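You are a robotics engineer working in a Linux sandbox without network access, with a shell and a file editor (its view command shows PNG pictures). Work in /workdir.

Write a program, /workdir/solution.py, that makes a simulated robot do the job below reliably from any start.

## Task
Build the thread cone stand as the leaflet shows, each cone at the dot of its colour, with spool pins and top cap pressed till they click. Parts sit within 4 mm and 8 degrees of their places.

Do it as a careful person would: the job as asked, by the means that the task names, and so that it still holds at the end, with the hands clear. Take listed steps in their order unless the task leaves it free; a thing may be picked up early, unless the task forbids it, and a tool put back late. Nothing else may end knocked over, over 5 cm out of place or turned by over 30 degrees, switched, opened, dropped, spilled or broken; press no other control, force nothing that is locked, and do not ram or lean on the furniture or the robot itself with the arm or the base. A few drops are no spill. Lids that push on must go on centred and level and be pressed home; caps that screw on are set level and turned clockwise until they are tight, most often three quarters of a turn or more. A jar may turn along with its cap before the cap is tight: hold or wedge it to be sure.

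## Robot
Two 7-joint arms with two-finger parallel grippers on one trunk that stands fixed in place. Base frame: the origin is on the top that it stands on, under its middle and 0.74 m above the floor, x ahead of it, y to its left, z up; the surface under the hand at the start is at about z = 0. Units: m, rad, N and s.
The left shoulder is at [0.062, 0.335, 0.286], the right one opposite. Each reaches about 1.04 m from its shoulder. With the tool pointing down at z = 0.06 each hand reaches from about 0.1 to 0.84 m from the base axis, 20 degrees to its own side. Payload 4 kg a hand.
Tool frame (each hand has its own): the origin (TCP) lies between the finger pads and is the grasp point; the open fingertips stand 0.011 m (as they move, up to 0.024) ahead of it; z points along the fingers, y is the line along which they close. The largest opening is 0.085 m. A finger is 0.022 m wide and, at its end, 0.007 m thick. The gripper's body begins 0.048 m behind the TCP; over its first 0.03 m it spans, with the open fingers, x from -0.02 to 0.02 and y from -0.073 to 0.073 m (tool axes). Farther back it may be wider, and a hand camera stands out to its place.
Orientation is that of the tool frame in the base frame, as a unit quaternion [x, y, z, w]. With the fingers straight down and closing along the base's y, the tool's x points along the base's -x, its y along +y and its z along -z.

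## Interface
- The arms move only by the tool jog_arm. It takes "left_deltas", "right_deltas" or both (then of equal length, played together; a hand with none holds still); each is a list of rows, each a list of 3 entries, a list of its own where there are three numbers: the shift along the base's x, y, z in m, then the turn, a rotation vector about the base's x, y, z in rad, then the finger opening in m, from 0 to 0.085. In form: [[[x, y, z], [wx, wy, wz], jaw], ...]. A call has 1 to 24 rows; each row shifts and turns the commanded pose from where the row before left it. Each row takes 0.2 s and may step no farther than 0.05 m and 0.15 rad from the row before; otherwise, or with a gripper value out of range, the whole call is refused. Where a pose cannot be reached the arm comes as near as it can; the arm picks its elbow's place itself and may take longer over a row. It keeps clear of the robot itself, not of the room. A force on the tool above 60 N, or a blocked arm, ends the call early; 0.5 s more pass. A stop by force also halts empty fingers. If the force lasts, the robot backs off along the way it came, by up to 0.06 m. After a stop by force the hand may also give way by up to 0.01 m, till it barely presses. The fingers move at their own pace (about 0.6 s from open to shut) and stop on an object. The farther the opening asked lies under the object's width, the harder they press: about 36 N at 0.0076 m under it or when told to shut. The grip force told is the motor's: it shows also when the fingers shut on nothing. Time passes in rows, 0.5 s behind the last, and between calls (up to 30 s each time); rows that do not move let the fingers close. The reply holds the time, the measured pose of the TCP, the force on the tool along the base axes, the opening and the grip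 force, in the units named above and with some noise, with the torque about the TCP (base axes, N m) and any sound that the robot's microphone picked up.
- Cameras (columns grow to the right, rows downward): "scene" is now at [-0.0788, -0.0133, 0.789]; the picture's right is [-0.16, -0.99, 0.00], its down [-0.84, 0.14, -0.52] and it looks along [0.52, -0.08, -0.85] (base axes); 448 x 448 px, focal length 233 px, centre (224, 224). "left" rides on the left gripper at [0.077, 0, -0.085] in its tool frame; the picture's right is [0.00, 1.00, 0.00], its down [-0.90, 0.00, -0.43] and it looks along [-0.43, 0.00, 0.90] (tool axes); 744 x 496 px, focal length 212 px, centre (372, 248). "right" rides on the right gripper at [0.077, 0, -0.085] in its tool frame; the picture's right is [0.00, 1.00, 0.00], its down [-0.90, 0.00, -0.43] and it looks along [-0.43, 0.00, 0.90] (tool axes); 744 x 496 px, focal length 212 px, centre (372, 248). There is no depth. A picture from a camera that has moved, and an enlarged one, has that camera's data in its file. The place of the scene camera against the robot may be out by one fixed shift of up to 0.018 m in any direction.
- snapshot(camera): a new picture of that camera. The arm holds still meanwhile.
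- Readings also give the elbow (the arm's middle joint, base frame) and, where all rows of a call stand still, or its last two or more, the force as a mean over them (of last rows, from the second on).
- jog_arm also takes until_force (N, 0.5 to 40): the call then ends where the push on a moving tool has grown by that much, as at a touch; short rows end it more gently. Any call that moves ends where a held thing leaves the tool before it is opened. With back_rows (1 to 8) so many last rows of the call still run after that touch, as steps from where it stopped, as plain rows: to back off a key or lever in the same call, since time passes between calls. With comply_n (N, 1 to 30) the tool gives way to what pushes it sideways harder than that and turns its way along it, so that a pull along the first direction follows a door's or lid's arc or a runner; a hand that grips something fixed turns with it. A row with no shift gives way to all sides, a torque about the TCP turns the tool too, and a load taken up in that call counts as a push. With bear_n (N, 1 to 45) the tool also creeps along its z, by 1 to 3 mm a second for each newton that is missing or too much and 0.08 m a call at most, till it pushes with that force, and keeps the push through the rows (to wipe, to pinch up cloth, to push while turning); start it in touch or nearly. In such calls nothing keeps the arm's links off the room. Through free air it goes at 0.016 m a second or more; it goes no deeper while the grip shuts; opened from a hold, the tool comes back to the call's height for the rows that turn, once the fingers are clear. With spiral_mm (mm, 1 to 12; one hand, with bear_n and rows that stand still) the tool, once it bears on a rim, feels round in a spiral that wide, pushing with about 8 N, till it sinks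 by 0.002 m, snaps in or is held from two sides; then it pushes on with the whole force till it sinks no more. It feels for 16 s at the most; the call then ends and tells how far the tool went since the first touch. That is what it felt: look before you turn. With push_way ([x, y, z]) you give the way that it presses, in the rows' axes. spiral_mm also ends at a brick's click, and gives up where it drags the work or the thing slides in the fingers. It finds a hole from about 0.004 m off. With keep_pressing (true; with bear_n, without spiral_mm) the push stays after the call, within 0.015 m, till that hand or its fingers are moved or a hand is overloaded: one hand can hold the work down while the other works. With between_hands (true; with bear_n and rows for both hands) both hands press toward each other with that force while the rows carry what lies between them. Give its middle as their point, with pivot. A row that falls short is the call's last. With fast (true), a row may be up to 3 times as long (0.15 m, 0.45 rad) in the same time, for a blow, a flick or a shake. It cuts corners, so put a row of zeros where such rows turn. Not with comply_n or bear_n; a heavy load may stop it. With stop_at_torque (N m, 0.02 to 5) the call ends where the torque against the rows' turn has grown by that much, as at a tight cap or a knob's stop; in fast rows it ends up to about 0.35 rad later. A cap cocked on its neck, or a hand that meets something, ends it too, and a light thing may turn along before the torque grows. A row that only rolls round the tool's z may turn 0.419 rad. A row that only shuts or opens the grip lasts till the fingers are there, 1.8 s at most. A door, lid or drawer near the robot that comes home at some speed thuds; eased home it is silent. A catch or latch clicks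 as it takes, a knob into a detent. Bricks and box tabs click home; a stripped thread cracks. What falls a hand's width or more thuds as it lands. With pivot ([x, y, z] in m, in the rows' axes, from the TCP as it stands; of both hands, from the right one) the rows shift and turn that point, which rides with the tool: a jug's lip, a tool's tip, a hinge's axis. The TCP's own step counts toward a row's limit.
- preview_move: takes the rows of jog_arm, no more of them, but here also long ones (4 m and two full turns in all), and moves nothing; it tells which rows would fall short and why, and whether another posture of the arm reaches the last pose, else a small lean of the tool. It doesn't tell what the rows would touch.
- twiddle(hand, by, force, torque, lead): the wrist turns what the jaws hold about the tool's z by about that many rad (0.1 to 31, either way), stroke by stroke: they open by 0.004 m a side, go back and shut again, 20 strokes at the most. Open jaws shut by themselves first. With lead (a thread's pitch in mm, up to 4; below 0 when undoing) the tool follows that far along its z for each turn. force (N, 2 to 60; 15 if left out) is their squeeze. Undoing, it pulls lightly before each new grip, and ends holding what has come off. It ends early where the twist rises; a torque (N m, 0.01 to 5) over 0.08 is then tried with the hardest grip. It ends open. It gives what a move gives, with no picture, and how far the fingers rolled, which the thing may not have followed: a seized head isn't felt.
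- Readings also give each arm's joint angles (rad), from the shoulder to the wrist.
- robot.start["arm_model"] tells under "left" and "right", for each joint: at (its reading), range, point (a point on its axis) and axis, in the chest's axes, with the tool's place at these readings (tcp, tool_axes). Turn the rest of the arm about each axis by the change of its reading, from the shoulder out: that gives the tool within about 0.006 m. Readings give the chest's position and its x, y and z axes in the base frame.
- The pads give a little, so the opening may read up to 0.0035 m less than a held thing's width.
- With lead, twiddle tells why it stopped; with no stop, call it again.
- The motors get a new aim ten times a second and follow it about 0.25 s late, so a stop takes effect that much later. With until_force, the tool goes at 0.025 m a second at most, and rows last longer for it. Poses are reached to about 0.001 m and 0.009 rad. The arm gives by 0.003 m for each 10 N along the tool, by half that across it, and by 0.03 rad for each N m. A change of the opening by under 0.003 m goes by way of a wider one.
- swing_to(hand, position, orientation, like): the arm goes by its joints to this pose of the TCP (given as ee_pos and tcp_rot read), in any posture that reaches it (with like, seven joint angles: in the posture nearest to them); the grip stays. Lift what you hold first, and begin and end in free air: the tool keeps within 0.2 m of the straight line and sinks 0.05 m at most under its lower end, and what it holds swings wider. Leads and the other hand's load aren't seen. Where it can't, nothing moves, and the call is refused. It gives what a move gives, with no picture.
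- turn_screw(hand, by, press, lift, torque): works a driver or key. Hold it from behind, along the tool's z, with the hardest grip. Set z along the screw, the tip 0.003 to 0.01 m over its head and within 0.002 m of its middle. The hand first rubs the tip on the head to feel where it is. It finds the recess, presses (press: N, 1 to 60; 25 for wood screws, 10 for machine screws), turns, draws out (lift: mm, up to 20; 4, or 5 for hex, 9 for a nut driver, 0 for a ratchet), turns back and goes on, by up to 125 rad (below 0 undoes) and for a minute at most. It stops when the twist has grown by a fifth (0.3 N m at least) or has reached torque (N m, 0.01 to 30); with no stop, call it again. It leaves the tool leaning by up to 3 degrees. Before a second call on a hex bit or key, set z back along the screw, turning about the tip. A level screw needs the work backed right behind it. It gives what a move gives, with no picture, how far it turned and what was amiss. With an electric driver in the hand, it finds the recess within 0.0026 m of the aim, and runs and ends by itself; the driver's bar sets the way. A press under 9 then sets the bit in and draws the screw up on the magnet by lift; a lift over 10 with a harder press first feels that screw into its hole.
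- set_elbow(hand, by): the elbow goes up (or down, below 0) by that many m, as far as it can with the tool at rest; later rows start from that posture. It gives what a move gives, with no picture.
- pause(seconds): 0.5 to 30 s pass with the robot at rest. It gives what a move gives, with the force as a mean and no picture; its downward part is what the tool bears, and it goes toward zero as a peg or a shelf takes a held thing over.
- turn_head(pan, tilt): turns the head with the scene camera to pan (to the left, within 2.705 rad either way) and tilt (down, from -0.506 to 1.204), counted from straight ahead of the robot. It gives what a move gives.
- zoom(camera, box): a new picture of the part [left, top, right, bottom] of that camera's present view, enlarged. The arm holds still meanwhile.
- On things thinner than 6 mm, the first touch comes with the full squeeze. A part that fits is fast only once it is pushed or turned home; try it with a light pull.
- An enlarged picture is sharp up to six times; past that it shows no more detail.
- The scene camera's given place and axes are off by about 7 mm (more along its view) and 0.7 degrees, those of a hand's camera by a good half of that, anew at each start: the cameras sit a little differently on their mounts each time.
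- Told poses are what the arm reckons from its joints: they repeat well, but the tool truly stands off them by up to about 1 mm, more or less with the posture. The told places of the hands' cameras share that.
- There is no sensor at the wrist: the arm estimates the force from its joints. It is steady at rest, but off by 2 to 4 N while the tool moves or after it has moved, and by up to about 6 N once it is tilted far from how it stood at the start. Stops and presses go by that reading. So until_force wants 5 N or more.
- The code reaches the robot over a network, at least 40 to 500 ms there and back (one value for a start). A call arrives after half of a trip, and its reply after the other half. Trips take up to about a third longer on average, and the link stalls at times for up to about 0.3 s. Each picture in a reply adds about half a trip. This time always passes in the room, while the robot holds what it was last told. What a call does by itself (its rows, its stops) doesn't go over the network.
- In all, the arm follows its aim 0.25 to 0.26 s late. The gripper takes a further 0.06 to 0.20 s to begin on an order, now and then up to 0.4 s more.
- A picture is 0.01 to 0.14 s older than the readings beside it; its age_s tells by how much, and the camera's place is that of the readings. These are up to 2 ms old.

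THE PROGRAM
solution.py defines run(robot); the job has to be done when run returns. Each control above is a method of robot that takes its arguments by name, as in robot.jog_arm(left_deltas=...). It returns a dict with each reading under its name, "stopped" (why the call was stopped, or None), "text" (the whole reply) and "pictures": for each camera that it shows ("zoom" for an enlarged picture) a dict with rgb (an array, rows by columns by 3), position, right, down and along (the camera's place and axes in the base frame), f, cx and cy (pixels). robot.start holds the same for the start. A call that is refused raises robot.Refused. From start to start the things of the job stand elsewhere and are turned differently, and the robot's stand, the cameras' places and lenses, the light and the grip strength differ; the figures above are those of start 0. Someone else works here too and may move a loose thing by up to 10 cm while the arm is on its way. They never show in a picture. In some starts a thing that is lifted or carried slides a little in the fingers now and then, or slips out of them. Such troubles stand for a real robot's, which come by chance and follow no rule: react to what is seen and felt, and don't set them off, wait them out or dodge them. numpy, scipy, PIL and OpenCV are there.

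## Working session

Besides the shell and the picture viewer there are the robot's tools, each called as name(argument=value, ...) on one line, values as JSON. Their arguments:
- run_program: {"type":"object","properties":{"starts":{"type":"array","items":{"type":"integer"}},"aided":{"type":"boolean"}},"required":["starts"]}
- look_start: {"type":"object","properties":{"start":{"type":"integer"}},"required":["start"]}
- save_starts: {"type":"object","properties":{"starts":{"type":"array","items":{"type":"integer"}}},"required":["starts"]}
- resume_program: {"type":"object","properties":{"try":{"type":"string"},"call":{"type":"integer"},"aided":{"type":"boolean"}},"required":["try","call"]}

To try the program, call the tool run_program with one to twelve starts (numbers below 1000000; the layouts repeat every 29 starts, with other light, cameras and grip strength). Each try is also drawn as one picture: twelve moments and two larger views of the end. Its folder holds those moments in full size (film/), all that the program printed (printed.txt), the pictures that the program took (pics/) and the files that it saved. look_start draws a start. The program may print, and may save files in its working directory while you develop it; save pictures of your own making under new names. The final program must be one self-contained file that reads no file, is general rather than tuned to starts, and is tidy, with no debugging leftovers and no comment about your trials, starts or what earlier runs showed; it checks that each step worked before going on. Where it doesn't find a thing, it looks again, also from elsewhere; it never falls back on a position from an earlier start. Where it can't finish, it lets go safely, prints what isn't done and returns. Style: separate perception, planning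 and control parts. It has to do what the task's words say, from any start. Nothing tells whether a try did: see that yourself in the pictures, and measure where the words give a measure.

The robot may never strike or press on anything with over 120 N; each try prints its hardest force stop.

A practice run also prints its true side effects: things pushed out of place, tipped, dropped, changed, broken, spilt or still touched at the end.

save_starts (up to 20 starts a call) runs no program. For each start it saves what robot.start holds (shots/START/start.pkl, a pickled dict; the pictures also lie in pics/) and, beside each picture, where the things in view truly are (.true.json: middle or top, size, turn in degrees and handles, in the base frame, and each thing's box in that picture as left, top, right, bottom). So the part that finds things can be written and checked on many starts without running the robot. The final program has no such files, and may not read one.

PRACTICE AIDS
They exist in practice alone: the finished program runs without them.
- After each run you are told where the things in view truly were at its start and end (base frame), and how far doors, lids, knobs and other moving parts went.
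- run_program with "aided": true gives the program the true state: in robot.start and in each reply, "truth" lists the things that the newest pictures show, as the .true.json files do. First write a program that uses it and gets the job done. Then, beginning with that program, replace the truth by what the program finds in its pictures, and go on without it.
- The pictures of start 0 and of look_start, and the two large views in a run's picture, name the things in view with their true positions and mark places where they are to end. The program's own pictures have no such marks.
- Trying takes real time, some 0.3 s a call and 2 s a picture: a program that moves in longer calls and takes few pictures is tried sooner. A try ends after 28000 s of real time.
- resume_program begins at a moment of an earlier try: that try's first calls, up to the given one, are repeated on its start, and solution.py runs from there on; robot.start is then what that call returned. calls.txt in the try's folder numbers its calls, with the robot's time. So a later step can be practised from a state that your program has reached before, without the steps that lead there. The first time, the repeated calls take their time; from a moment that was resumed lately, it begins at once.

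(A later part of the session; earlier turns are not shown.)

```bash
cd /workdir && cat src/g_bench.py
```

```text
SURE = 0.6


@dataclass(eq=False)
class Thing:
    """A part on the table; its state is loose, racked or seated."""
    kind: Kind
    pose: Pose
    state: str = "loose"
    rating: float = 1.0
    scale: float = 0.0
    inspected: bool = False
    staged: int = 0

    @property
    def body(self):
        return self.kind.shape, self.pose

    @property
    def middle(self):
        return self.pose.to_world(self.kind.shape.middle)


def refit(view, thing, screens):
    """A close fit of a thing whose pose is well known."""
    spin = 0 if thing.kind.round and abs(thing.pose.axis[2]) > 0.8 else min(0.03, 0.0015 / thing.kind.shape.radius)
    return fit_shape(*thing.body, [view], [0.002, 0.002, 0.0003, 0.003, 0.003, spin], screens=screens)


def fit_held(view, kind, pose, tool):
    """Fits a part between the fingers, which may have slid down in them from the pose it had."""
    spread = [0.0003, 0.0004, 0.0015, 0.003, 0.003, 0] if kind is PIN else [0.0008, 0.0005, 0.0015, 0.004, 0.012, 0.006]
    pivot, closing = tool.to_world(0.012 * Z), tool.R[:, 1]
    down = -unit(Z - closing * closing[2])
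    fits = [fit_shape(kind.shape, pose.shifted(slide * down), [view], spread, tool.R, pivot)
            for slide in np.arange(0, 0.026, 0.002)]
    if kind is not PIN:
        fits += [fit_shape(kind.shape, start, [view], [0.002, 0.0005, 0.004, 0.004, 0.08, 0.02], tool.R, pivot)
                 for start in (pose, pose.shifted(0.01 * down))]

    def merit(fit):
        turned, slid = angle_of(fit.pose.R @ pose.R.T) > 0.035, np.linalg.norm(fit.pose.p - pose.p) > 0.003
        return fit.support - 0.05 * turned - 0.04 * slid + 0.02 * (fit is fits[0])

    return max(fits, key=merit)


class Bench:
    """What is known of the things on the table."""

    def __init__(self, board, plate):
        self.things, self.seated, self.ghosts = [], {}, []
        self.missing = list(LOOSE_PARTS)
        self.lost_at = None
        self.board = board
        self.put_plate(plate)

    def put_plate(self, plate):
        """Takes a new pose of the plate, which carries the seated parts along."""
        for thing in self.seated.values():
            thing.pose = plate @ self.plate.inverse() @ thing.pose
        self.plate = plate
        self.ground = Relief([(BOARD, self.board), (PLATE, plate)], 0.0)

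    def wall_gap(self, points):
        return WALL_Y - self.board.to_local(points)[..., 1]

    def on_table(self, points):
        local = self.board.to_local(points)[..., :2]
        return ((local > TABLE_LOW) & (local < TABLE_HIGH)).all(axis=-1) & (points[..., 0] > -0.03)

    def slots(self, kind):
        """The poses of the rack's slots for a slim part."""
        row, z = (PIN_SLOTS, PIN_SLOT_FLOOR) if kind is PIN else (MAST_SLOTS, MAT_TOP)
        return [self.board @ Pose([x, RACK_Y, z]) for x in row]

    def measure_board(self, guess, views):
        """Fits the board, and notes the pins and masts in its rack, these in the order that fits better."""
        starts = [upright(guess.p, yaw) for yaw in (guess.yaw, self.plate.yaw)]
        self.board = max((fit_shape(BOARD, start, views, [0.004, 0.004, 0, 0, 0, 0.008], screens=[(PLATE, self.plate)])
                          for start in starts), key=lambda fit: fit.support).pose
        self.put_plate(self.plate)

        def support(masts):
            return sum(fit_shape(kind.shape, slot, [view], [0.002, 0.002, 0.0005, 0, 0, 0]).support
                       for kind, slot in zip(masts, self.slots(LOWER_MAST)) for view in views)

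        masts = max(itertools.permutations((LOWER_MAST, UPPER_MAST)), key=support)
        for kind, slot in zip((PIN,) * 4 + masts, self.slots(PIN) + self.slots(LOWER_MAST)):
            self.things.append(Thing(kind, slot, "racked", inspected=True))

    def bodies(self, without=None):
        return [(BOARD, self.board), (LEAFLET, self.board), (PLATE, self.plate)] + [
            thing.body for thing in self.things if thing is not without]

    def seat(self, step):
        """The pose at which the step's part ends: in line with the part that it goes on."""
        seat = self.plate @ Pose([step.x, 0, step.z])
        return Pose(self.seated[step.on].pose.p, seat.R).at_height(seat.p[2]) if step.on else seat

    def target(self, step):
        """The body that takes up the step's part."""
        if not step.on:
            return PLATE, self.plate
        below = self.seated[step.on]
        return BAR_WITH_PEG if below.kind is BAR else below.kind.shape, below.pose

    def note_seated(self, step, pose):
        self.seated[step] = Thing(step.kind, pose, "seated")
        self.things.append(self.seated[step])
        if step.kind in self.missing:
            self.missing.remove(step.kind)

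    def free(self, kind):
        """The likeliest sightings of the kind's parts that are yet to be built in."""
        found = sorted((t for t in self.things if t.kind is kind and t.state != "seated"), key=lambda t: -t.rating)
        return found if kind.slim else found[:self.missing.count(kind)]

    def unseen(self):
        """The kinds of which some part has not been seen well."""
        return {kind for kind in self.missing
                if sum(t.rating > SURE or t.inspected for t in self.free(kind)) < self.missing.count(kind)}

    def forget(self, thing, ghost=False):
        """Drops a thing; a ghost is a place that only looked like it."""
        self.things.remove(thing)
        if ghost:
            self.ghosts.append(thing)

    def open_to(self, view, kind):
        """A test of which places in the view a loose part of the kind may be seen at."""
        others = [t.body for t in self.things if t.state == "seated" or t.kind is not kind and t.rating > SURE]
        walls = [(LEAFLET, self.board), (POST, Pose()), (COLUMNS, Pose())]

        def wanted(spots):
            on_table = self.on_table(spots)
            on_table[on_table] = view.shows(spots[on_table], others + walls, margin=0)
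            return on_table

        return wanted, others

    def update(self, view, kinds=()):
        """Drops the loose parts that are gone from the view, and looks in it for those of the given
        kinds and for all that are not known well."""
        for thing in [t for t in self.things if t.state == "loose" and not t.kind.slim]:
            corners, screens = thing.pose.to_world(thing.kind.shape.corners), self.bodies(thing)[1:]
            if view.scale(thing.middle) * thing.kind.width > 13 and view.shows(corners, screens).mean() > 0.8:
                if match_colour(view, thing.kind, thing.pose, 0.012)[0] < 0.15:
                    self.forget(thing)
                    self.lost_at = thing.middle if thing.rating > SURE else self.lost_at
        for kind in sorted(set(kinds) | self.unseen(), key=lambda k: (-k.shape.radius, k.name)):
            wanted, others = self.open_to(view, kind)
            for sighting in sight_parts(view, kind, self.ground, others, wanted):
                self._merge(Thing(kind, sighting.pose, "loose", sighting.rating, sighting.scale))
            self._prune()
        if not self.unseen():
            self.lost_at = None

    def _prune(self):
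        """Drops the doubtful sightings that lie within a better one, or are one too many of their kind."""
        for thing in sorted(self.things, key=lambda t: t.rating):
            if thing.state == "loose" and not thing.inspected:
                within = any(other.rating > thing.rating and
                             other.kind.shape.distance(other.pose.to_local(thing.middle)) < 0.3 * thing.kind.width
                             for other in self.things)
                if within or thing.rating < SURE and thing not in self.free(thing.kind):
                    self.forget(thing)

    def _merge(self, new):
        def close(thing):
            reach = 0.5 * new.kind.width + 0.5 * new.kind.shape.radius
            return thing.kind is new.kind and np.linalg.norm(thing.middle - new.middle) < reach

        if new.rating < 0.65 and any(map(close, self.ghosts)):
            return
        old = next((t for t in self.things if t.state == "loose" and close(t)), None)
        if old is None:
            self.things.append(new)
        elif old.inspected and np.linalg.norm(old.middle - new.middle) < 0.008:
            return
        elif new.rating + 0.1 * np.log(new.scale / old.scale) > old.rating or new.rating > 0.7:
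            old.pose, old.rating, old.scale, old.inspected = new.pose, new.rating, new.scale, False

    def inspect(self, view, thing):
        """Measures a loose thing in a close view; returns whether it is there."""
        wanted, others = self.open_to(view, thing.kind)
        sightings = sight_parts(view, thing.kind, self.ground, others, wanted, tries=6)
        sightings = [s for s in sightings if np.linalg.norm(s.pose.p - thing.pose.p) < 2.2 * thing.kind.shape.radius]
        best = max(sightings + [fit_part(view, thing.kind, [thing.pose], self.ground, others)], key=lambda s: s.rating)
        thing.pose, thing.rating, thing.scale, thing.inspected = *best, best.rating > 0.45
        return thing.inspected


class Eyes:
    """Takes pictures and keeps what is known of each camera."""

    def __init__(self, robot, arms):
        self.robot, self.arms = robot, arms
        self.mounts = {}
        self.lenses = {name: View(picture) for name, picture in robot.start["pictures"].items()}
        self.mat = {name: mat_colour(view.rgb) for name, view in self.lenses.items()}

    def take(self, camera, points=None):
        """A view from the camera, enlarged to the points where there are some."""
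        if points is None:
            picture = self.robot.snapshot(camera=camera)["pictures"][camera]
            self.lenses[camera] = View(picture)
        else:
            picture = self.robot.zoom(camera=camera, box=self._box(camera, points))["pictures"]["zoom"]
        view = View(picture, self.mounts.get(camera, Pose()), [(POST, Pose())])
        for side, arm in self.arms.items():
            view.screens += [(finger_shape(round(arm.width * 1000)), arm.pose)]
            view.screens += [] if side == camera else [(WRIST, arm.pose), (arm.chain.links(arm.joints), Pose())]
        colour = mat_colour(view.rgb)
        if colour is not None and (points is None or self.mat[camera] is None):
            self.mat[camera] = colour
        view.masks = colour_masks(view, self.mat["scene"] if self.mat[camera] is None else self.mat[camera])
        return view

    def _box(self, camera, points):
        lens = self.lenses[camera]
        lens.pose = self.arms[camera].pose @ CAMERA if camera in self.arms else lens.told
        lens.pose = lens.pose @ self.mounts.get(camera, Pose())
        pixels = lens.project(points).clip(0, lens.size)
        low, high = pixels.min(axis=0), pixels.max(axis=0)
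        half = lens.size / 2 * np.clip(((high - low) / lens.size).max(), 1 / 6, 1)
        middle = np.clip((low + high) / 2, half, lens.size - half)
        return np.r_[middle - half, middle + half].tolist()


def around(shape, pose, margin):
    corners = pose.to_world(shape.corners)
    return np.concatenate([corners + margin * d for d in (X, -X, Y, -Y)])
```

```bash
cd /workdir && cat src/h_chain.py src/i_plan.py src/m_control.py
```

```text
# ======================================================================================
# Planning
# ======================================================================================

DOWN = np.diag([-1.0, 1.0, -1.0])
CAMERA = Pose([0.077, 0, -0.0843], rot(-0.4452 * Y) @ rot(np.pi / 2 * Z))


class Chain:
    """An arm's kinematics, for many postures at once."""

    def __init__(self, model, chest):
        self.rest = np.array(model["at"])
        self.limits = np.array(model["range"])
        self.points = chest.to_world(model["point"])
        self.axes = unit(np.array(model["axis"]) @ chest.R.T)
        self.tool = chest @ Pose(model["tcp"], Rotation.from_matrix(np.array(model["tool_axes"]).T).as_matrix())
        self.shoulder = self.points[1]
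        self.wrist_length = np.linalg.norm(self.points[5] - self.tool.p)

    def forward(self, q):
        """For rows of joint angles: the tool's poses, and the joints' points and axes."""
        R, p = np.tile(np.eye(3), (len(q), 1, 1)), np.zeros((len(q), 3))
        points, axes = [], []
        for point, axis, angle in zip(self.points, self.axes, (q - self.rest).T):
            points.append(p + R @ point)
            axes.append(R @ axis)
            R = R @ rot(np.outer(angle, axis))
            p = points[-1] - R @ point
        return Pose(p, R) @ self.tool, np.stack(points, 1), np.stack(axes, 1)

    def links(self, joints):
        """The column, upper arm and forearm at a posture, in the base frame."""
        shoulder, elbow, wrist = self.forward(joints[None])[1][0, [1, 3, 5]]
        return Shape([rod(shoulder * [1, 1, 0], shoulder, 0.052), rod(shoulder, elbow, 0.075), rod(elbow, wrist, 0.06)])

    def track(self, joints, tools):
        """The postures that the arm takes along a path: it moves its joints as little as it can."""
        q, postures = joints[None].copy(), []
        for i in range(len(tools.p)):
            for _ in range(2):
                error, gain, _ = self._linearised(q, tools[i:i + 1])
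                q = q + (np.linalg.pinv(gain[0].T, 1e-3) @ error[0]).clip(-0.4, 0.4)
            postures.append(q[0])
        return np.array(postures)

    def _linearised(self, q, tools):
        """The tool's errors at the postures, what each joint does to them, and the joints' points."""
        now, points, axes = self.forward(q)
        error = np.c_[tools.p - now.p, 0.3 * rotvec_of(tools.R @ now.R.swapaxes(1, 2))]
        return error, np.concatenate([np.cross(axes, now.p[:, None] - points), 0.3 * axes], axis=2), points

    def wrist_offset(self, tools):
        return tools.p - self.wrist_length * tools.axis - self.shoulder

    def solve(self, tools):
        """Elbow-up joint angles for the tool's poses, whether they are reached, and the joints' points.

        The last joint comes back within half a turn of 0 and is not held against its limit.
        """
        wrist = self.wrist_offset(tools)
        span = np.linalg.norm(wrist, axis=1)
        upper, fore = np.linalg.norm(self.points[[3, 5]] - self.points[[1, 3]], axis=1)
        bend = np.arccos(np.clip((span ** 2 - upper ** 2 - fore ** 2) / (2 * upper * fore), -1, 0.98))
        q = np.zeros((len(span), 7))
        q[:, 0] = np.arctan2(wrist[:, 1], wrist[:, 0]) * self.axes[0, 2]
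        q[:, 1] = np.arccos(wrist[:, 2] / span) - np.arctan2(fore * np.sin(bend), upper + fore * np.cos(bend))
        q[:, 3] = bend
        _, _, axes = self.forward(q)
        forearm = axes[:, 4] * np.sign(self.axes[4] @ (self.points[5] - self.points[3]))
        q[:, 5] = np.arccos(np.clip((forearm * tools.axis).sum(axis=1), -1, 1))
        q[:, 4] = signed_angle(axes[:, 5], np.cross(forearm, tools.axis), axes[:, 4])
        now, _, axes = self.forward(q)
        q[:, 6] = signed_angle(now.R[:, :, 0], tools.R[:, :, 0], axes[:, 6])
        free = [0, 1, 3, 4, 5, 6]
        for _ in range(4):
            error, gain, points = self._linearised(q, tools)
            gain = gain[:, free]
            step = np.linalg.solve(gain @ gain.swapaxes(1, 2) + 1e-5 * np.eye(6), gain @ error[..., None])
            q[:, free] += step[..., 0].clip(-0.3, 0.3)
        q[:, 6] = wrap(q[:, 6])
        inside = (q[:, :6] > self.limits[:6, 0] + 0.04) & (q[:, :6] < self.limits[:6, 1] - 0.04)
        reached = (np.abs(error).max(axis=1) < 0.002) & inside.all(axis=1)
        return q, reached & (q[:, 3] > 0.3) & (q[:, 5] > 0.15) & (np.abs(q[:, 4]) < 2.0), points


def signed_angle(a, b, about):
    """Row by row, the angle from a to b about the given axes."""
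    return np.arctan2((np.cross(a, b) * about).sum(axis=1), (a * b).sum(axis=1))


def strain(q):
    """What postures cost for being near a stretched or folded arm, a straight wrist or a joint's limit."""
    excess = np.c_[0.75 - q[:, 3], 3 * (q[:, 3] - 2.35), 1.5 * (0.55 - q[:, 5]), 2 * (q[:, 5] - 1.8),
                   0.6 * (np.abs(q[:, 4]) - 1.0), np.abs(q[:, 6]) - 2.3].clip(0)
    return np.where(np.abs(q[:, 6]) < 2.85, 8 * (excess ** 2).sum(axis=1), np.inf)


def straight(a, b, step=0.04, windings=0):
    """The poses after a up to b, a row apart: the tool's z swings the short way, and it rolls about that."""
    swing = rot_between(a.axis, b.axis)
    roll = Pose(R=(swing @ a.R).T @ b.R).yaw + 2 * np.pi * windings
    count = int(np.ceil(max(np.linalg.norm(b.p - a.p) / step, np.hypot(roll, angle_of(swing)) / 0.14, 0.01)))
    t = np.arange(1, count + 1)[:, None] / count
    return Pose(a.p + t * (b.p - a.p), rot(t * rotvec_of(swing)) @ a.R @ rot(t * roll * Z))


OPEN = 0.085
HOVER = 0.06
GRASP_PLAY, RELEASE_PLAY = 0.02, 0.012
ELBOW_ROOM = 0.085

# A way to move a part: the arm takes it at the tool pose grasp, where the part's pose in the
# tool's frame is held.
Transfer = namedtuple("Transfer", "cost arm grasp held")


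@dataclass
class Load:
    """A part in the fingers, with its pose in the tool's frame and the width that they read."""
    kind: Kind
    held: Pose
    width: float

    @property
    def points(self):
        return self.held.to_world(self.kind.shape.surface)


def millimetres(length):
    return round(min(length, OPEN) * 1000)


@functools.lru_cache(maxsize=None)
def holds(kind):
    """The ways to hold a part, as (cost, pitch, the tool's pose in the part's frame), cheapest first."""
    tip = fingertip_reach(kind.width)
    zone = np.outer(np.arange(*kind.zone, 0.0005), Z)
    enough = min(0.017, 0.8 * np.ptp(kind.zone))
    found = []
    for pitch in np.radians([0] + [side * a for a in (12, 24, 35, 45, 55, 70, 90, 115, 135) for side in (1, -1)]):
        turn = rot(-Y * pitch) @ DOWN
        for depth, aside in itertools.product((0.012, 0.007, 0.0033, 0.001, -0.002, -0.0045, -0.0065),
                                              (0, -0.006, 0.006) if abs(pitch) > 0.3 else (0,)):
            hold = Pose(kind.grip * Z + turn @ [aside, 0, depth - tip], turn)
            x, _, z = hold.to_local(zone).T
            covered = 0.0005 * ((np.abs(x) < 0.0105) & (z < tip - 0.0005) & (z > tip - 0.036)).sum()
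            if covered >= 0.004:
                cost = 3 * min(pitch ** 2, 1.5 * abs(pitch)) + 3 * (1 - min(covered / enough, 1)) ** 2
                found.append((cost + 40 * abs(aside) + 10 * (0.012 - depth) + 0.1 * (pitch < 0), pitch, hold))
    return sorted(found, key=lambda entry: entry[0])


def hovering(tools):
    """The poses from which the tool comes down: above it, in the plane between the fingers."""
    closing = tools.R[..., 1]
    return tools.shifted(HOVER * unit(Z - closing * closing[..., 2:]))


def parked(arm):
    """Tool poses high above the work and out of the other arm's way, the farthest aside first."""
    bearings = np.sign(arm.chain.shoulder[1] * arm.chain.axes[0, 2]) * np.array([0.6, 0.1, -0.4])
    return arm.chain.forward(np.array([[bearing, 0.3, 0, 0.8, 0, 0.75, 0] for bearing in bearings]))[0]


class Planner:
    """Chooses poses and paths in the room as the bench has it, leaving out the thing to be taken."""

    def __init__(self, bench, without=None):
        self.bench = bench
        self.bodies = bench.bodies(without)
        self.trunk = [(POST, Pose()), (COLUMNS, Pose())]
        self.wall = [(WALL, bench.board)]

    def near(self):
        return [(Relief(self.bodies + self.trunk + self.wall, margin), margin, price)
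                for margin, price in ((0.0025, np.inf), (0.007, 2.0), (0.016, 0.7))]

    def sky(self):
        return Relief(self.bodies, 0.022, TALLEST)

    def wide(self):
        return Relief(self.bodies + self.trunk[:1], 0.065)

    def own(self):
        return Relief(self.trunk, 0.004)

    def crowding(self, tools, points):
        """What tool poses cost for bringing the points (tool frame) near other things."""
        world = tools.to_world(points)
        world[..., 2] -= 0.004 * (points[:, 2] < -0.025)
        return sum(np.where(relief.lack(world) > margin - 0.0012, price, 0) for relief, margin, price in self.near)

    def reached(self, arm, tools):
        """The arm's postures at the tool poses, and which of them it can take with its links clear."""
        q, reached, joints = arm.chain.solve(tools)
        shares = np.linspace(0, 1, 6)[:, None]
        links = [joints[:, None, a] + shares * (joints[:, None, b] - joints[:, None, a]) for a, b in ((1, 3), (3, 5))]
        reached &= self.bench.wall_gap(joints[:, 3:]).min(axis=1) > ELBOW_ROOM
        reached &= (np.abs(q[:, 6]) < 2.2) | (not arm.hemmed_in)
        return q, reached & (self.wide.lack(np.concatenate(links, axis=1)) < 0)

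    def effort(self, arm, tools, rise=0.0):
        """What tool poses cost the arm, if it must also reach them from higher by rise."""
        q, reached = self.reached(arm, stack([tools, tools.shifted(rise * Z)]))
        cost = np.where(reached, strain(q), np.inf).reshape(2, -1).max(axis=0)
        return cost + 0.06 * np.abs(q[:len(cost), 6] - arm.joints[6])

    def transfers(self, thing, goals, arms, limit):
        """The ways to take the thing to one of the goal poses that cost less than limit, cheapest first."""
        kind = thing.kind
        sources = thing.pose @ kind.symmetries
        shut = millimetres(kind.width)
        taking, leaving = (hand_points(shut, millimetres(kind.width + play)) for play in (GRASP_PLAY, RELEASE_PLAY))
        found, efforts = [], {}
        for own, pitch, hold in holds(kind):
            if own > limit:
                break
            grasps, places = sources @ hold, goals @ hold
            if (pitch, arms[0]) not in efforts:
                for arm in arms:
                    efforts[pitch, arm] = (self.effort(arm, grasps, 0.1) + 0.4 * arm.resting + 2 * arm.hemmed_in,
                                           self.effort(arm, places, 0.1))
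            able = [arm for arm in arms if sum(e.min() for e in efforts[pitch, arm]) + own < limit]
            if not able:
                continue
            take = own + self.crowding(grasps, taking) + 0.5 * (np.pi - grasps.tilt) + 6 * grasps.R[:, 2, 1] ** 2
            leave = self.crowding(places, leaving) if take.min() < limit else np.inf
            for arm in able:
                cost = take + efforts[pitch, arm][0] + (leave + efforts[pitch, arm][1]).min()
                found += [Transfer(cost[i], arm, grasps[i], hold.inverse()) for i in np.flatnonzero(cost < limit)]
            if found:
                limit = min(limit, min(way.cost for way in found) + 2.5)
        return varied(sorted(found, key=lambda way: way.cost))

    def placings(self, arm, load, goals):
        """Those of the goal poses at which the arm can leave its load, best first."""
        tools = goals @ load.held.inverse()
        cost = self.effort(arm, tools, 0.1)
        cost += self.crowding(tools, hand_points(millimetres(load.width), millimetres(load.width + RELEASE_PLAY)))
        return [goals[i] for i in cheapest(cost, 4)]

    def peeks(self, arm, load, goal, step):
        """Tool poses near the goal from which the camera sees both the load and where it goes in."""
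        offsets = np.concatenate([circle(r, step.entry + up, 8) for r, up in ((0.016, 0.022), (0.034, 0.026))])
        parts = goal.shifted(offsets)
        tools = parts @ load.held.inverse()
        target = self.bench.target(step)
        mouth = np.concatenate([circle(r, step.entry + 0.001, 8) + goal.p for r in (0.005, 0.012)])
        others = [t.body for t in self.bench.seated.values() if t.pose is not target[1]]
        cost = self.effort(arm, tools) + 25 * np.linalg.norm(offsets[:, :2], axis=1)
        cost += self.crowding(tools, np.r_[hand_points(millimetres(load.width)), load.points])
        for i in np.flatnonzero(np.isfinite(cost)):
            screens = others + [(load.kind.shape, parts[i]), (finger_shape(millimetres(load.width)), tools[i])]
            cost[i] += 5 * (1 - in_sight(mouth, (tools[i] @ CAMERA).p, screens).mean())
        return [tools[i] for i in cheapest(cost, 4)]

    def viewpoints(self, arm, points, distance, near, unlike=()):
        """Tool poses from which the camera sees the points, best first: close to the pose near, and
        turned and moved away from those in unlike."""
        middle = points.mean(axis=0)
        outward = unit(np.cross(middle - arm.chain.shoulder, Z))
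        turns = (rot(np.outer((0, 0.4, 0.8, -0.4), outward))[:, None] @ rot(np.outer(compass(12), Z)) @ DOWN).reshape(-1, 3, 3)
        ways = unit(np.concatenate([[Z], circle(0.35, 1, 6), circle(0.8, 1, 8)]))
        eyes = middle + np.concatenate([ways * distance * more for more in (1, 1.25)])
        hidden = np.array([1 - in_sight(points, eye, self.bodies + self.trunk).mean() for eye in eyes])
        cost = 6 * hidden + 2 * (1 - unit(eyes - middle)[:, 2]) + 6 * np.linalg.norm(eyes - middle, axis=1)
        tools = Pose(eyes[:, None] - turns @ CAMERA.p, turns).flat()
        local = (tools @ CAMERA).inverse().to_world(points)
        across, down = (local[..., :2] / np.maximum(local[..., 2:], 1e-3)).transpose(2, 0, 1)
        cost = np.repeat(cost, len(turns)) + 6 * ((np.abs(across) > 1.2) | (down < -0.95) | (down > 0.08)).mean(axis=1)
        cost += 0.3 * angle_of(tools.R @ near.R.T) + np.linalg.norm(tools.p - near.p, axis=1)
        for other in unlike:
            cost += 2 * (1.7 - angle_of(tools.R @ other.R.T)).clip(0)
            cost += 12 * (0.14 - np.linalg.norm(tools.p - other.p, axis=1)).clip(0)
        best = cheapest(cost, 500)
        tools, hand = tools[best], hand_points(millimetres(arm.width))
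        cost = cost[best] + self.effort(arm, tools) + 2 * self.crowding(tools, hand)
        cost[self.sky.lack(tools.to_world(hand)) > 0] = np.inf
        return [tools[i] for i in cheapest(cost, 6)]

    def free_spots(self, thing, arms):
        """A few level, free places that the arms reach with ease."""
        grid = np.stack(np.meshgrid(np.arange(0.15, 0.7, 0.02), np.arange(-0.45, 0.45, 0.02), 0), -1).reshape(-1, 3)
        pads = grid[:, None] + np.concatenate([circle(r, 0, 16) for r in (0.02, thing.kind.shape.radius + 0.012)])
        level = np.ptp(self.bench.ground.under(pads), axis=1) < 0.001
        grid[:, 2] = self.bench.ground.under(grid)
        spans = np.array([np.linalg.norm((grid - arm.chain.shoulder)[:, :2], axis=1) for arm in arms])
        cost = 20 * (np.abs(spans - 0.47) - 0.1).clip(0).sum(axis=0) + np.linalg.norm(grid - self.bench.plate.p, axis=1)
        relief, margin, _ = self.near[-1]
        for radius, price in ((0.03, np.inf), (0.055, 2.0), (0.08, 0.7)):
            cost += np.where(relief.lack(grid[:, None] + circle(radius, 0.008, 24)) > margin, price, 0)
        cost[~level | (grid[:, 2] > MAT_TOP + 0.001)] = np.inf
        spots = []
        for i in cheapest(cost, len(cost)):
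            if len(spots) < 3 and all(np.linalg.norm(grid[i] - spot) > 0.12 for spot in spots):
                spots.append(grid[i])
        return spots

    def routes(self, arm, goal, load=None):
        """Paths from the arm's pose to the goal that are in reach and clear, the simplest first."""
        start = arm.aim
        points = hand_points(millimetres(arm.width), millimetres(arm.opening if load is None else load.width))
        points = points if load is None else np.r_[points, load.points]
        short = straight(start, goal, 0.005)
        if len(short.p) < 13 and (self.crowding(short, points) < 2).all() and self._feasible(arm, short):
            yield straight(start, goal)
        inner = [self._drawn_in(arm, pose) for pose in (start, goal)]
        for a, b in ((start, goal), inner, (inner[0], Pose(inner[0].p, goal.R)), (Pose(inner[1].p, start.R), inner[1])):
            for windings in (0, 1, -1):
                path = stack([start, straight(start, a, 0.03), straight(a, b, 0.03, windings), straight(b, goal, 0.03)])
                heights = path.p[:, 2] + maximum_filter1d(self.sky.lack(path.to_world(points)).clip(0), 3)
                heights = np.minimum(np.maximum.accumulate(heights), np.maximum.accumulate(heights[::-1])[::-1])
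                path = stack([path.at_height(heights), goal])
                world = path.to_world(points)
                clear = (self.own.lack(world) < 0.003).all() and self.bench.wall_gap(world).min() > 0.03
                if clear and self._feasible(arm, path):
                    yield path

    def _feasible(self, arm, path):
        """Whether the arm can follow the path; it may begin at a pose that would not be chosen."""
        q, reached = self.reached(arm, path)
        roll = np.unwrap(np.r_[arm.joints[6], q[:, 6]])
        in_range = abs(roll[-1]) < np.pi and np.abs(roll).max() < max(3.0, abs(roll[1]) + 0.2)
        return in_range and reached[min(reached.argmax(), len(q) // 3):].all()

    @staticmethod
    def _drawn_in(arm, tool):
        """The pose shifted so that the wrist is at an easy distance, toward the arm's own side of the post."""
        wrist = arm.chain.wrist_offset(tool) * [1, 1, 0]
        side = np.sign(arm.chain.shoulder[1])
        bearing = side * np.clip(side * np.arctan2(wrist[1], wrist[0]), -0.8, -0.45 if arm.hemmed_in else np.pi)
        span = np.clip(np.linalg.norm(wrist), 0.38, 0.5)
        return tool.shifted(span * np.array([np.cos(bearing), np.sin(bearing), 0]) - wrist)


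def cheapest(cost, count):
    order = np.argsort(cost)[:count]
    return order[np.isfinite(cost[order])]


def varied(transfers, count=10):
    """The first transfers that differ clearly from each other."""
    kept = []
    for way in transfers:
        if len(kept) < count and all(way.arm is not old.arm or angle_of(way.grasp.R @ old.grasp.R.T) > 0.35 for old in kept):
            kept.append(way)
    return kept


# ======================================================================================
# Control
# ======================================================================================

class Trouble(Exception):
    """A step did not go as planned; the text says how."""


class Arm:
    """One arm; aim is the commanded pose of its tool, and load what it holds."""

    def __init__(self, robot, side):
        self.robot, self.side = robot, side
        start = robot.start
        self.chain = Chain(start["arm_model"][side], Pose(start["chest position"], np.array(start["chest axes"]).T))
        self.clicked, self.resting, self.load = False, False, None
        self.wall_gap = lambda points: np.full(points.shape[:-1], np.inf)
        self._read(start)
        self.aim, self.opening = self.pose, OPEN

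    @property
    def hemmed_in(self):
        """Whether the elbow could swing into the wall."""
        return bool(self.wall_gap(self.chain.shoulder) < 0.45)

    def _read(self, reply):
        side = self.side
        self.pose = Pose(reply[side + "_ee_pos"], Rotation.from_quat(reply[side + "_tcp_rot"]).as_matrix())
        self.width = reply[side + "_gripper_width"]
        self.joints = np.array(reply[side + "_joint angles"])
        sounds = " ".join(line for line in reply["text"].splitlines() if line.startswith("heard"))
        self.clicked = self.clicked or "snap" in sounds or "click" in sounds
        return reply["stopped"]

    def _rows(self, poses):
        before = stack([self.aim, poses[:-1]])
        turns = rotvec_of(poses.R @ before.R.swapaxes(1, 2))
        return {self.side + "_deltas": [[shift.tolist(), turn.tolist(), self.opening]
                                        for shift, turn in zip(poses.p - before.p, turns)]}

    def jog(self, poses, **how):
        """Runs through the poses, one to a row; returns why the arm stopped early, or None."""
        self.resting = False
        for part in np.array_split(np.arange(len(poses.p)), -(-len(poses.p) // 24)):
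            stopped = self._read(self.robot.jog_arm(**self._rows(poses[part]), **how))
            self.aim = poses[part[-1]]
            if stopped:
                self.aim = Pose(self.pose.p, self.aim.R if how else self.pose.R)
            if self.load and self.width < 0.4 * self.load.width:
                raise Trouble(f"the {self.load.kind.name} slipped out of the fingers")
            if stopped:
                return stopped
        return None

    def can_follow(self, path):
        picked = np.unique(np.linspace(0, len(path.p) - 1, 24).round().astype(int))
        try:
            return "every row is in reach" in self.robot.preview_move(**self._rows(path[picked]))["text"]
        except self.robot.Refused:
            return False

    def rows_along(self, path):
        stops = stack([self.aim, path])
        legs = [straight(stops[i], stops[i + 1], 0.045) for i in range(len(path.p)) if gap(stops[i], stops[i + 1]) > 1e-6]
        return stack(legs + [path[-1]])

    def steady_rows(self, rows):
        """How many of the rows can be run before the elbow strays from its highest place."""
        q = self.chain.track(self.joints, rows)
        elbows = self.chain.forward(q)[1][:, 3]
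        off = np.linalg.norm(elbows - self.chain.solve(rows)[2][:, 3], axis=1)
        cramped = (self.wall_gap(elbows) < ELBOW_ROOM + 0.025) | self.hemmed_in & (np.abs(q[:, 6]) > 2.3)
        strays = (off > 0.15) | (off > 0.015) & cramped
        return strays.argmax() if strays.any() else len(q)

    def follow(self, path):
        """A long move through free air, with halts to raise the elbow where it would stray."""
        rows = self.rows_along(path)
        for _ in range(8):
            count = self.steady_rows(rows)
            if count >= len(rows.p) - 1:
                break
            if count:
                self.run(rows[:count])
                rows = rows[count:]
            self.raise_elbow()
            if self.steady_rows(rows[:1]) == 0:
                self.run(rows[:1])
                rows = rows[1:]
        self.run(rows)

    def run(self, rows):
        """Runs the rows and makes sure that the tool arrives."""
        stopped = self.jog(rows)
        if not stopped and 0.0015 < gap(self.pose, self.aim) < 0.03:
            self.aim = self.pose
            stopped = self.jog(stack([straight(self.aim, rows[-1]), rows[-1]]))
        if stopped or gap(self.pose, rows[-1]) > 0.004:
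            self.aim = self.pose
            raise Trouble(f"the {self.side} arm did not get through: {stopped or 'it fell short'}")
        self.aim = self.aim.shifted(0.4 * (self.pose.p - self.aim.p))

    def go(self, pose, step=0.03):
        self.run(self.rows_along(straight(self.aim, pose, step)))

    def feel(self, pose, force, step=0.004):
        """Goes toward the pose until the push has grown by force; returns whether it touched."""
        return self.jog(straight(self.aim, pose, step), until_force=force) is not None

    def grip(self, opening):
        self.opening = float(np.clip(opening, 0, OPEN))
        self.jog(stack([self.aim] * 2))

    def release(self):
        load, self.load = self.load, None
        self.grip(load.width + RELEASE_PLAY)

    def raise_elbow(self):
        self._read(self.robot.set_elbow(hand=self.side, by=0.15))
        self.aim = self.pose


def gap(a, b):
    """How far two poses differ, as a length."""
    return max(np.linalg.norm(a.p - b.p), 0.15 * np.linalg.norm(rotvec_of(a.R @ b.R.T)))
```

```bash
cd /workdir && cat src/p_job.py
```

```text
# ======================================================================================
# The job
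# ======================================================================================

class Builder:
    """Surveys the table and carries out the leaflet's steps, checking each."""

    def __init__(self, robot):
        self.robot = robot
        self.arms = [Arm(robot, side) for side in ("left", "right")]
        self.eyes = Eyes(robot, {arm.side: arm for arm in self.arms})
        self.bench, self.steps = None, []

    # ---- moving about

    def travel(self, arm, goals, then=None):
        """Moves to the first of the goals that has a clear route and returns its number. then gives,
        for a goal's number, a pose that must be in reach from there."""
        for other in self.arms:
            if other is not arm:
                self.park(other)
        return self.move(arm, goals, then)

    def move(self, arm, goals, then=None):
        planner = Planner(self.bench)
        for retry in (False, True):
            for number, goal in enumerate(goals):
                for path in itertools.islice(planner.routes(arm, goal, arm.load), 3):
                    if arm.can_follow(stack([path, then(number)]) if then else path):
                        arm.follow(path)
                        return number
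            if goals and not retry:
                arm.raise_elbow()
        raise Trouble(f"the {arm.side} arm finds no way")

    def park(self, arm):
        if not arm.resting:
            self.move(arm, list(parked(arm)))
            arm.resting = True

    def look_at(self, arm, points, distance, near=None, unlike=(), without=None):
        planner = Planner(self.bench, without)
        self.travel(arm, planner.viewpoints(arm, points, distance, near or arm.aim, unlike))

    def by_nearness(self, point, arms):
        def remoteness(arm):
            return np.linalg.norm(point - arm.chain.shoulder) + 0.1 * arm.resting + 0.25 * arm.hemmed_in

        return sorted(arms, key=remoteness)

    @property
    def sighted_arms(self):
        """The arms whose cameras have been measured."""
        return [arm for arm in self.arms if arm.side in self.eyes.mounts]

    # ---- finding things

    def survey(self):
        """Finds the board, the plate and the parts, and measures the cameras on the way."""
        for arm in self.arms:
            arm.go(Pose(arm.aim.p, rot(Z * np.sign(arm.joints[6])) @ arm.aim.R).at_height(0.46), 0.04)
        views, plate, colours, board = self.find_stand()
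        self.bench = bench = Bench(upright(board.p * [1, 1, 0], board.yaw), plate)
        self.steps = leaflet_steps(colours)
        for arm in self.arms:
            arm.wall_gap = bench.wall_gap
        plates, close = [], []
        for arm in self.by_nearness(plate.p, self.arms)[::-1]:
            try:
                found, wide = self.calibrate(arm)
                plates, close = plates + [found], close + wide
            except Trouble as trouble:
                print(f"Trouble: {trouble}.")
        if not plates:
            raise Trouble("neither hand camera makes out the plate")
        bench.put_plate(upright(np.mean([found.p for found in plates], axis=0), plates[-1].yaw))
        bench.measure_board(bench.plate @ plate.inverse() @ bench.board, close)
        self.eyes.mounts["scene"] = views[0].told.inverse() @ bench.board @ board.inverse() @ views[0].told
        for view in views:
            view.pose = view.told @ self.eyes.mounts["scene"]
        for view in close + views[1:]:
            bench.update(view, bench.missing if view in close[::2] else ())
        self.search(lambda: not bench.unseen(), seen=views[1:] + close, limit=8)

    def find_stand(self):
        """Scene views, with the plate, its dots' colours and the board as the scene camera has them."""
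        for pan, tilt in ((0, 1.05), (0.3, 0.95), (-0.3, 0.95)):
            self.robot.turn_head(pan=pan, tilt=tilt)
            views = self.scene_views()
            for plate, colours in filter(None, map(find_plate, views[1:])):
                board = find_board(views[0], plate)
                if board:
                    spread = [0.002, 0.002, 0.004, 0.005, 0.005, 0.005]
                    return views, plate, colours, fit_shape(BOARD, board, views, spread, screens=[(PLATE, plate)]).pose
        raise Trouble("the base plate on its board is not to be seen")

    def scene_views(self):
        """The scene camera's whole view, then enlarged parts that cover the table."""
        return [self.eyes.take("scene")] + [self.eyes.take("scene", rectangle(0.25, 0.27, 0.03, (x, y)))
                                            for y in (0, -0.33, 0.33) for x in (0.5, 0.2, 0.85)]

    def calibrate(self, arm):
        """Measures a hand camera's place on its mount; returns the plate's pose and some wide views."""
        poses, zooms, wide = [], [], []
        for _ in range(6):
            self.look_at(arm, self.bench.plate.to_world(PLATE.corners[4:8]), 0.3, unlike=poses)
            poses.append(arm.pose)
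            zooms.append(self.eyes.take(arm.side, around(PLATE, self.bench.plate, 0.035)))
            wide.append(self.eyes.take(arm.side))
            if len(zooms) >= 3:
                found = find_plate(zooms[0]) or find_plate(zooms[-1])
                result = calibrate(zooms, found[0] if found else self.bench.plate)
                if result:
                    self.eyes.mounts[arm.side] = result[0]
                    for view in wide:
                        view.pose = view.told @ result[0]
                    return result[1], wide
        raise Trouble(f"the {arm.side} camera cannot make out the plate")

    def search(self, found, seen=(), limit=16):
        """Looks over the table from the hands until found: first where something went missing and at
        what the views in seen hide."""
        bench = self.bench
        local = np.stack(np.meshgrid(np.arange(-0.52, 0.55, 0.04), np.arange(-0.42, 0.35, 0.04), 0.02), -1).reshape(-1, 3)
        spots = bench.board.to_world(local)
        spots = spots[bench.on_table(spots) & (LEAFLET.distance(local) > 0.01)]
        spots = spots[(POST.distance(spots) > 0.02) & (COLUMNS.distance(spots) > 0.02)]
        rank = np.linalg.norm(spots - (bench.board.p if bench.lost_at is None else bench.lost_at), axis=1)
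        rank += np.any([view.shows(spots, bench.bodies()) & (view.scale(spots) > 450) for view in seen], axis=0)
        spots = spots[np.argsort(rank)]
        for _ in range(limit):
            if found() or not len(spots):
                break
            view = self.view_of(circle(0.04, 0, 8) + spots[0], 0.27)
            if view:
                bench.update(view)
                spots = spots[1:][~(view.shows(spots[1:], bench.bodies(), 20) & (view.scale(spots[1:]) > 550))]
            else:
                spots = spots[np.linalg.norm(spots - spots[0], axis=1) > 0.07]
        return found()

    def view_of(self, points, distance, unlike=()):
        """A wide view of the points from whichever hand gets there, or None."""
        for arm in self.by_nearness(points.mean(axis=0), self.sighted_arms):
            goals = Planner(self.bench).viewpoints(arm, points, distance, arm.aim, unlike)
            if goals:
                with contextlib.suppress(Trouble):
                    self.travel(arm, goals)
                    return self.eyes.take(arm.side)
        return None

    # ---- taking a part

    def choose(self, step):
        """A thing for the step, with the ways to take it and whether they lead straight to its seat."""
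        if not self.search(lambda: self.bench.free(step.kind)):
            raise Trouble(f"no {step.kind.name} is to be found")
        seat = self.bench.seat(step)
        things = sorted(self.bench.free(step.kind),
                        key=lambda t: np.linalg.norm(t.middle - seat.p) - 0.3 * (t.rating > SURE) - t.inspected)
        for direct, limit in ((True, 6), (False, 16), (True, 16)):
            for thing in things:
                planner = Planner(self.bench, thing)
                for goals in [seat @ step.kind.symmetries] if direct else self.resting_places(planner, thing):
                    ways = planner.transfers(thing, goals, self.sighted_arms, limit)
                    if ways:
                        return thing, ways, None if direct else goals
        self.bench.forget(things[0], ghost=not things[0].inspected)
        raise Trouble(f"the {step.kind.name} cannot be taken where it is")

    def resting_places(self, planner, thing):
        """Poses at which a part may be set down for a better grip: standing, or else on its side."""
        kind = thing.kind
        if thing.staged > 2:
            return []
        spots = planner.free_spots(thing, [arm for arm in self.sighted_arms if not arm.hemmed_in] or self.arms)
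        standing = [upright(spot, self.bench.plate.yaw) @ kind.symmetries for spot in spots]
        turns = attitudes(kind)[np.abs(attitudes(kind)[:, 2, 2]) < 0.5]
        lying = [resting(kind.shape, turns, spot, self.bench.ground) for spot in spots if thing.pose.tilt > 2.3 and len(turns)]
        return [stack(goals) for goals in (standing, lying) if goals]

    def fetch(self, step):
        """Picks up a part for the step in a grip that suits its seat; returns the arm that has it."""
        for _ in range(12):
            if self.bench.lost_at is not None:
                self.search(lambda: not self.bench.unseen(), limit=4)
                self.bench.lost_at = None
            thing, ways, stage = self.choose(step)
            arm = ways[0].arm
            if not thing.inspected:
                self.inspect(arm, thing, hovering(ways[0].grasp))
            elif self.take(thing, [way for way in ways if way.arm is arm]):
                if stage is None:
                    return arm
                self.set_down(arm, stage, thing.staged + 1)
        raise Trouble(f"the {step.kind.name} was not picked up")

    def inspect(self, arm, thing, near):
        """Measures a loose thing from close by, and forgets it if it is not there."""
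        shape, tried = thing.kind.shape, []
        while len(tried) < 2 and thing in self.bench.things and not thing.inspected:
            self.look_at(arm, thing.pose.to_world(shape.corners), 0.22 + 0.3 * shape.radius, near, tried, thing)
            tried.append(arm.pose)
            self.bench.update(self.eyes.take(arm.side), [thing.kind])
            if thing in self.bench.things:
                self.bench.inspect(self.eyes.take(arm.side, around(*thing.body, 0.025)), thing)
        if thing in self.bench.things and not thing.inspected:
            self.bench.forget(thing, ghost=True)

    def take(self, thing, ways):
        """Grips the thing in the first way that works out; returns False if it has to be looked at anew."""
        arm, kind = ways[0].arm, thing.kind
        arm.opening = min(OPEN, kind.width + GRASP_PLAY)
        way = ways[self.travel(arm, [hovering(way.grasp) for way in ways], lambda i: ways[i].grasp)]
        if not self.still_clear(arm, thing, way.grasp):
            return False
        view = self.eyes.take(arm.side, around(*thing.body, 0.012))
        fit = refit(view, thing, self.bench.bodies(thing))
        if fit.support < 0.3 or np.linalg.norm(fit.pose.to_world(kind.shape.middle) - thing.middle) > 0.006:
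            thing.state, thing.inspected = "loose", False
            return False
        grasp = fit.pose @ thing.pose.inverse() @ way.grasp
        arm.go(hovering(grasp).shifted(0.3 * (grasp.p - hovering(grasp).p)))
        for force in (7, 9):
            touched = arm.feel(grasp, force) and gap(arm.pose, grasp) > 0.003
            if not touched:
                break
        tool = arm.pose
        if not touched:
            arm.grip(0)
        if touched or not -0.005 < arm.width - kind.width < 0.007:
            arm.grip(kind.width + GRASP_PLAY)
            arm.go(hovering(grasp))
            thing.state, thing.inspected = "loose", False
            return False
        self.bench.forget(thing)
        slip = (tool.inverse() @ grasp).p * [1, 0, 1]
        arm.load = Load(kind, way.held.shifted(slip), arm.width)
        arm.go(arm.aim.shifted(0.03 * Z), 0.01)
        return True

    def still_clear(self, arm, thing, grasp):
        """Looks round from above a grasp; returns whether nothing has been moved into the hand's way."""
        self.bench.update(self.eyes.take(arm.side))
        if thing not in self.bench.things or self.bench.lost_at is not None:
            return False
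        return np.isfinite(Planner(self.bench, thing).crowding(grasp.flat(), hand_points(millimetres(arm.opening)))[0])

    def set_down(self, arm, goals, staged):
        """Leaves the load at one of the goal poses, to be taken again."""
        load = arm.load
        places = Planner(self.bench).placings(arm, load, goals)
        tools = [place @ load.held.inverse() for place in places]
        number = self.travel(arm, [tool.shifted(0.04 * Z) for tool in tools], lambda i: tools[i])
        self.measure_load(arm)
        tool = places[number] @ load.held.inverse()
        arm.go(tool.shifted(0.015 * Z))
        for _ in range(3):
            if not arm.feel(tool.shifted(-0.006 * Z), 5, 0.002) or arm.pose.p[2] < tool.p[2] + 0.004:
                break
        arm.release()
        self.bench.things.append(Thing(load.kind, places[number], scale=1000, staged=staged))
        arm.go(hovering(arm.aim))

    # ---- putting a part in

    def measure_load(self, arm, view=None):
        """Fits the load's pose in the fingers; returns whether it was made out."""
        view = view or self.eyes.take(arm.side, around(arm.load.kind.shape, arm.pose @ arm.load.held, 0.02))
        fit = fit_held(view, arm.load.kind, arm.pose @ arm.load.held, arm.pose)
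        if fit.support > 0.3:
            arm.load.held = arm.pose.inverse() @ fit.pose
        return fit.support > 0.3

    def sight_in(self, arm, step):
        """Brings the load near its seat and measures both; returns the pose that the load must take."""
        load = arm.load
        for _ in range(4):
            planner = Planner(self.bench)
            ways = [(goal, peek) for goal in planner.placings(arm, load, self.bench.seat(step) @ step.kind.symmetries)
                    for peek in planner.peeks(arm, load, goal, step)[:2]]
            goal = ways[self.travel(arm, [peek for _, peek in ways], lambda i: ways[i][0] @ load.held.inverse())][0]
            mouth, before = goal.p + step.entry * Z, load.held
            view = self.eyes.take(arm.side, np.r_[around(load.kind.shape, arm.pose @ load.held, 0.012),
                                                  circle(0.02, 0, 8) + mouth])
            if not self.measure_load(arm, view) or gap(before, load.held) > 0.008:
                continue
            shape, pose = self.bench.target(step)
            screens = [(load.kind.shape, arm.pose @ load.held)] + [t.body for t in self.bench.things if t.pose is not pose]
            fit = fit_shape(shape, pose, [view], [0.002, 0.002, 0, 0.003, 0.003, 0.006], pivot=mouth, screens=screens)
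            if fit.support > 0.3:
                return goal.shifted(((fit.pose @ pose.inverse()).to_world(mouth) - mouth) * [1, 1, 0])
        raise Trouble(f"the seat of the {step.kind.name} was not made out")

    def slide_in(self, arm, step, goal):
        """Lowers the load onto its seat, feeling round the mouth if it stands on the rim; returns
        whether it is home."""
        for offset in np.r_[[np.zeros(3)], circle(0.0015, 0, 5)]:
            tool = goal.shifted(offset) @ arm.load.held.inverse()
            arm.go(tool.shifted((step.entry + 0.005) * Z))
            arm.feel(tool.shifted(-0.004 * Z), 6, 0.002 + 0.04 * step.entry)
            if self.press_home(arm, tool) if step.clicks else self.settle(arm, tool, goal):
                return True
            arm.go(arm.aim.at_height(max(arm.aim.p[2], tool.p[2] + step.entry) + 0.005))
        return False

    def press_home(self, arm, tool):
        """Presses the load down until it clicks; returns whether it did."""
        arm.clicked = False
        if not arm.feel(tool.shifted(-0.015 * Z), 24, 0.0015) and not arm.clicked:
            arm.feel(tool.shifted(-0.026 * Z), 14, 0.001)
        return arm.clicked

    def settle(self, arm, tool, goal):
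        """Pushes lightly where the load has stopped short; returns whether it has come to its seat."""
        if arm.pose.p[2] - tool.p[2] > 0.0025:
            arm.feel(tool.shifted(-0.006 * Z), 11, 0.002)
        if arm.pose.p[2] - tool.p[2] > 0.003:
            self.measure_load(arm)
        return (arm.pose @ arm.load.held).p[2] - goal.p[2] < 0.004

    def confirm(self, arm, step, goal):
        """Checks that the released part is on its seat, from elsewhere too if need be, and notes it."""
        shape, tried = step.kind.shape, [arm.pose]
        for again in (True, True, False):
            view = self.eyes.take(arm.side, around(shape, goal, 0.012))
            fit = fit_shape(shape, goal, [view], [0.0015, 0.0015, 0.001, 0.008, 0.008, 0], screens=self.bench.bodies())
            if fit.support > 0.3:
                self.bench.note_seated(step, Pose(fit.pose.p, goal.R).at_height(goal.p[2]))
                return
            if again:
                self.bench.things.append(Thing(step.kind, goal, "seated"))
                try:
                    self.look_at(arm, goal.to_world(shape.corners), 0.22, unlike=tried, without=self.bench.things[-1])
                finally:
                    self.bench.things.pop()
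                tried.append(arm.pose)
        self.bench.lost_at = goal.p
        raise Trouble(f"the {step.kind.name} is not on its seat")

    def install(self, step):
        arm = next((arm for arm in self.arms if arm.load), None) or self.fetch(step)
        goal = self.sight_in(arm, step)
        if not self.slide_in(arm, step, goal):
            raise Trouble(f"the {step.kind.name} did not go in")
        arm.release()
        arm.go(hovering(arm.aim))
        self.confirm(arm, step, goal)

    # ---- the whole job

    def recover(self):
        """Finds out after a trouble whether the hands still hold their loads."""
        for arm in self.arms:
            if arm.load:
                load, arm.load = arm.load, None
                arm.grip(0)
                if arm.width > 0.4 * load.width:
                    arm.load = load
                else:
                    self.bench.lost_at = arm.pose.p * [1, 1, 0]
                    arm.grip(load.width + GRASP_PLAY)

    def carry_out(self, step):
        for attempts_left in reversed(range(5)):
            try:
                return self.install(step)
            except Trouble as trouble:
                self.recover()
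                if not attempts_left:
                    raise
                print(f"Trouble: {trouble}.")

    def review(self):
        """Looks the finished stand over from two sides, and takes off the list what is out of place."""
        outer = {step: thing for step, thing in self.bench.seated.items() if step.kind not in (PIN, HOLDER, LOWER_MAST)}
        points, doubtful, poses = np.array([thing.middle for thing in outer.values()]), set(outer), []
        arm = self.by_nearness(self.bench.plate.p, self.sighted_arms)[0]
        for _ in range(3):
            with contextlib.suppress(Trouble):
                self.look_at(arm, points, 0.3, unlike=poses)
            poses.append(arm.pose)
            view = self.eyes.take(arm.side, np.r_[points + 0.06 * Z, points - 0.06 * Z])
            doubtful -= {step for step in doubtful if refit(view, outer[step], self.bench.bodies(outer[step])).support > 0.3}
            if not doubtful:
                break
        for step in doubtful:
            del self.bench.seated[step]

    def build(self):
        self.survey()
        for step in self.steps:
            self.carry_out(step)
        self.review()

    def finish(self):
        """Sets down what the hands hold, takes them clear and tells what is not done."""
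        for arm in self.arms if self.bench else []:
            with contextlib.suppress(Trouble):
                if arm.load:
                    thing = Thing(arm.load.kind, arm.pose @ arm.load.held)
                    self.set_down(arm, stack(self.resting_places(Planner(self.bench), thing)), 0)
            with contextlib.suppress(Trouble):
                self.park(arm)
        undone = [step.kind.name for step in self.steps if step not in self.bench.seated] if self.bench else ["all parts"]
        print("Not in place: " + ", ".join(undone) + "." if undone else "The stand is built.")


def run(robot):
    builder = Builder(robot)
    try:
        builder.build()
    except Trouble as trouble:
        print(f"Stopped: {trouble}.")
    builder.finish()
```

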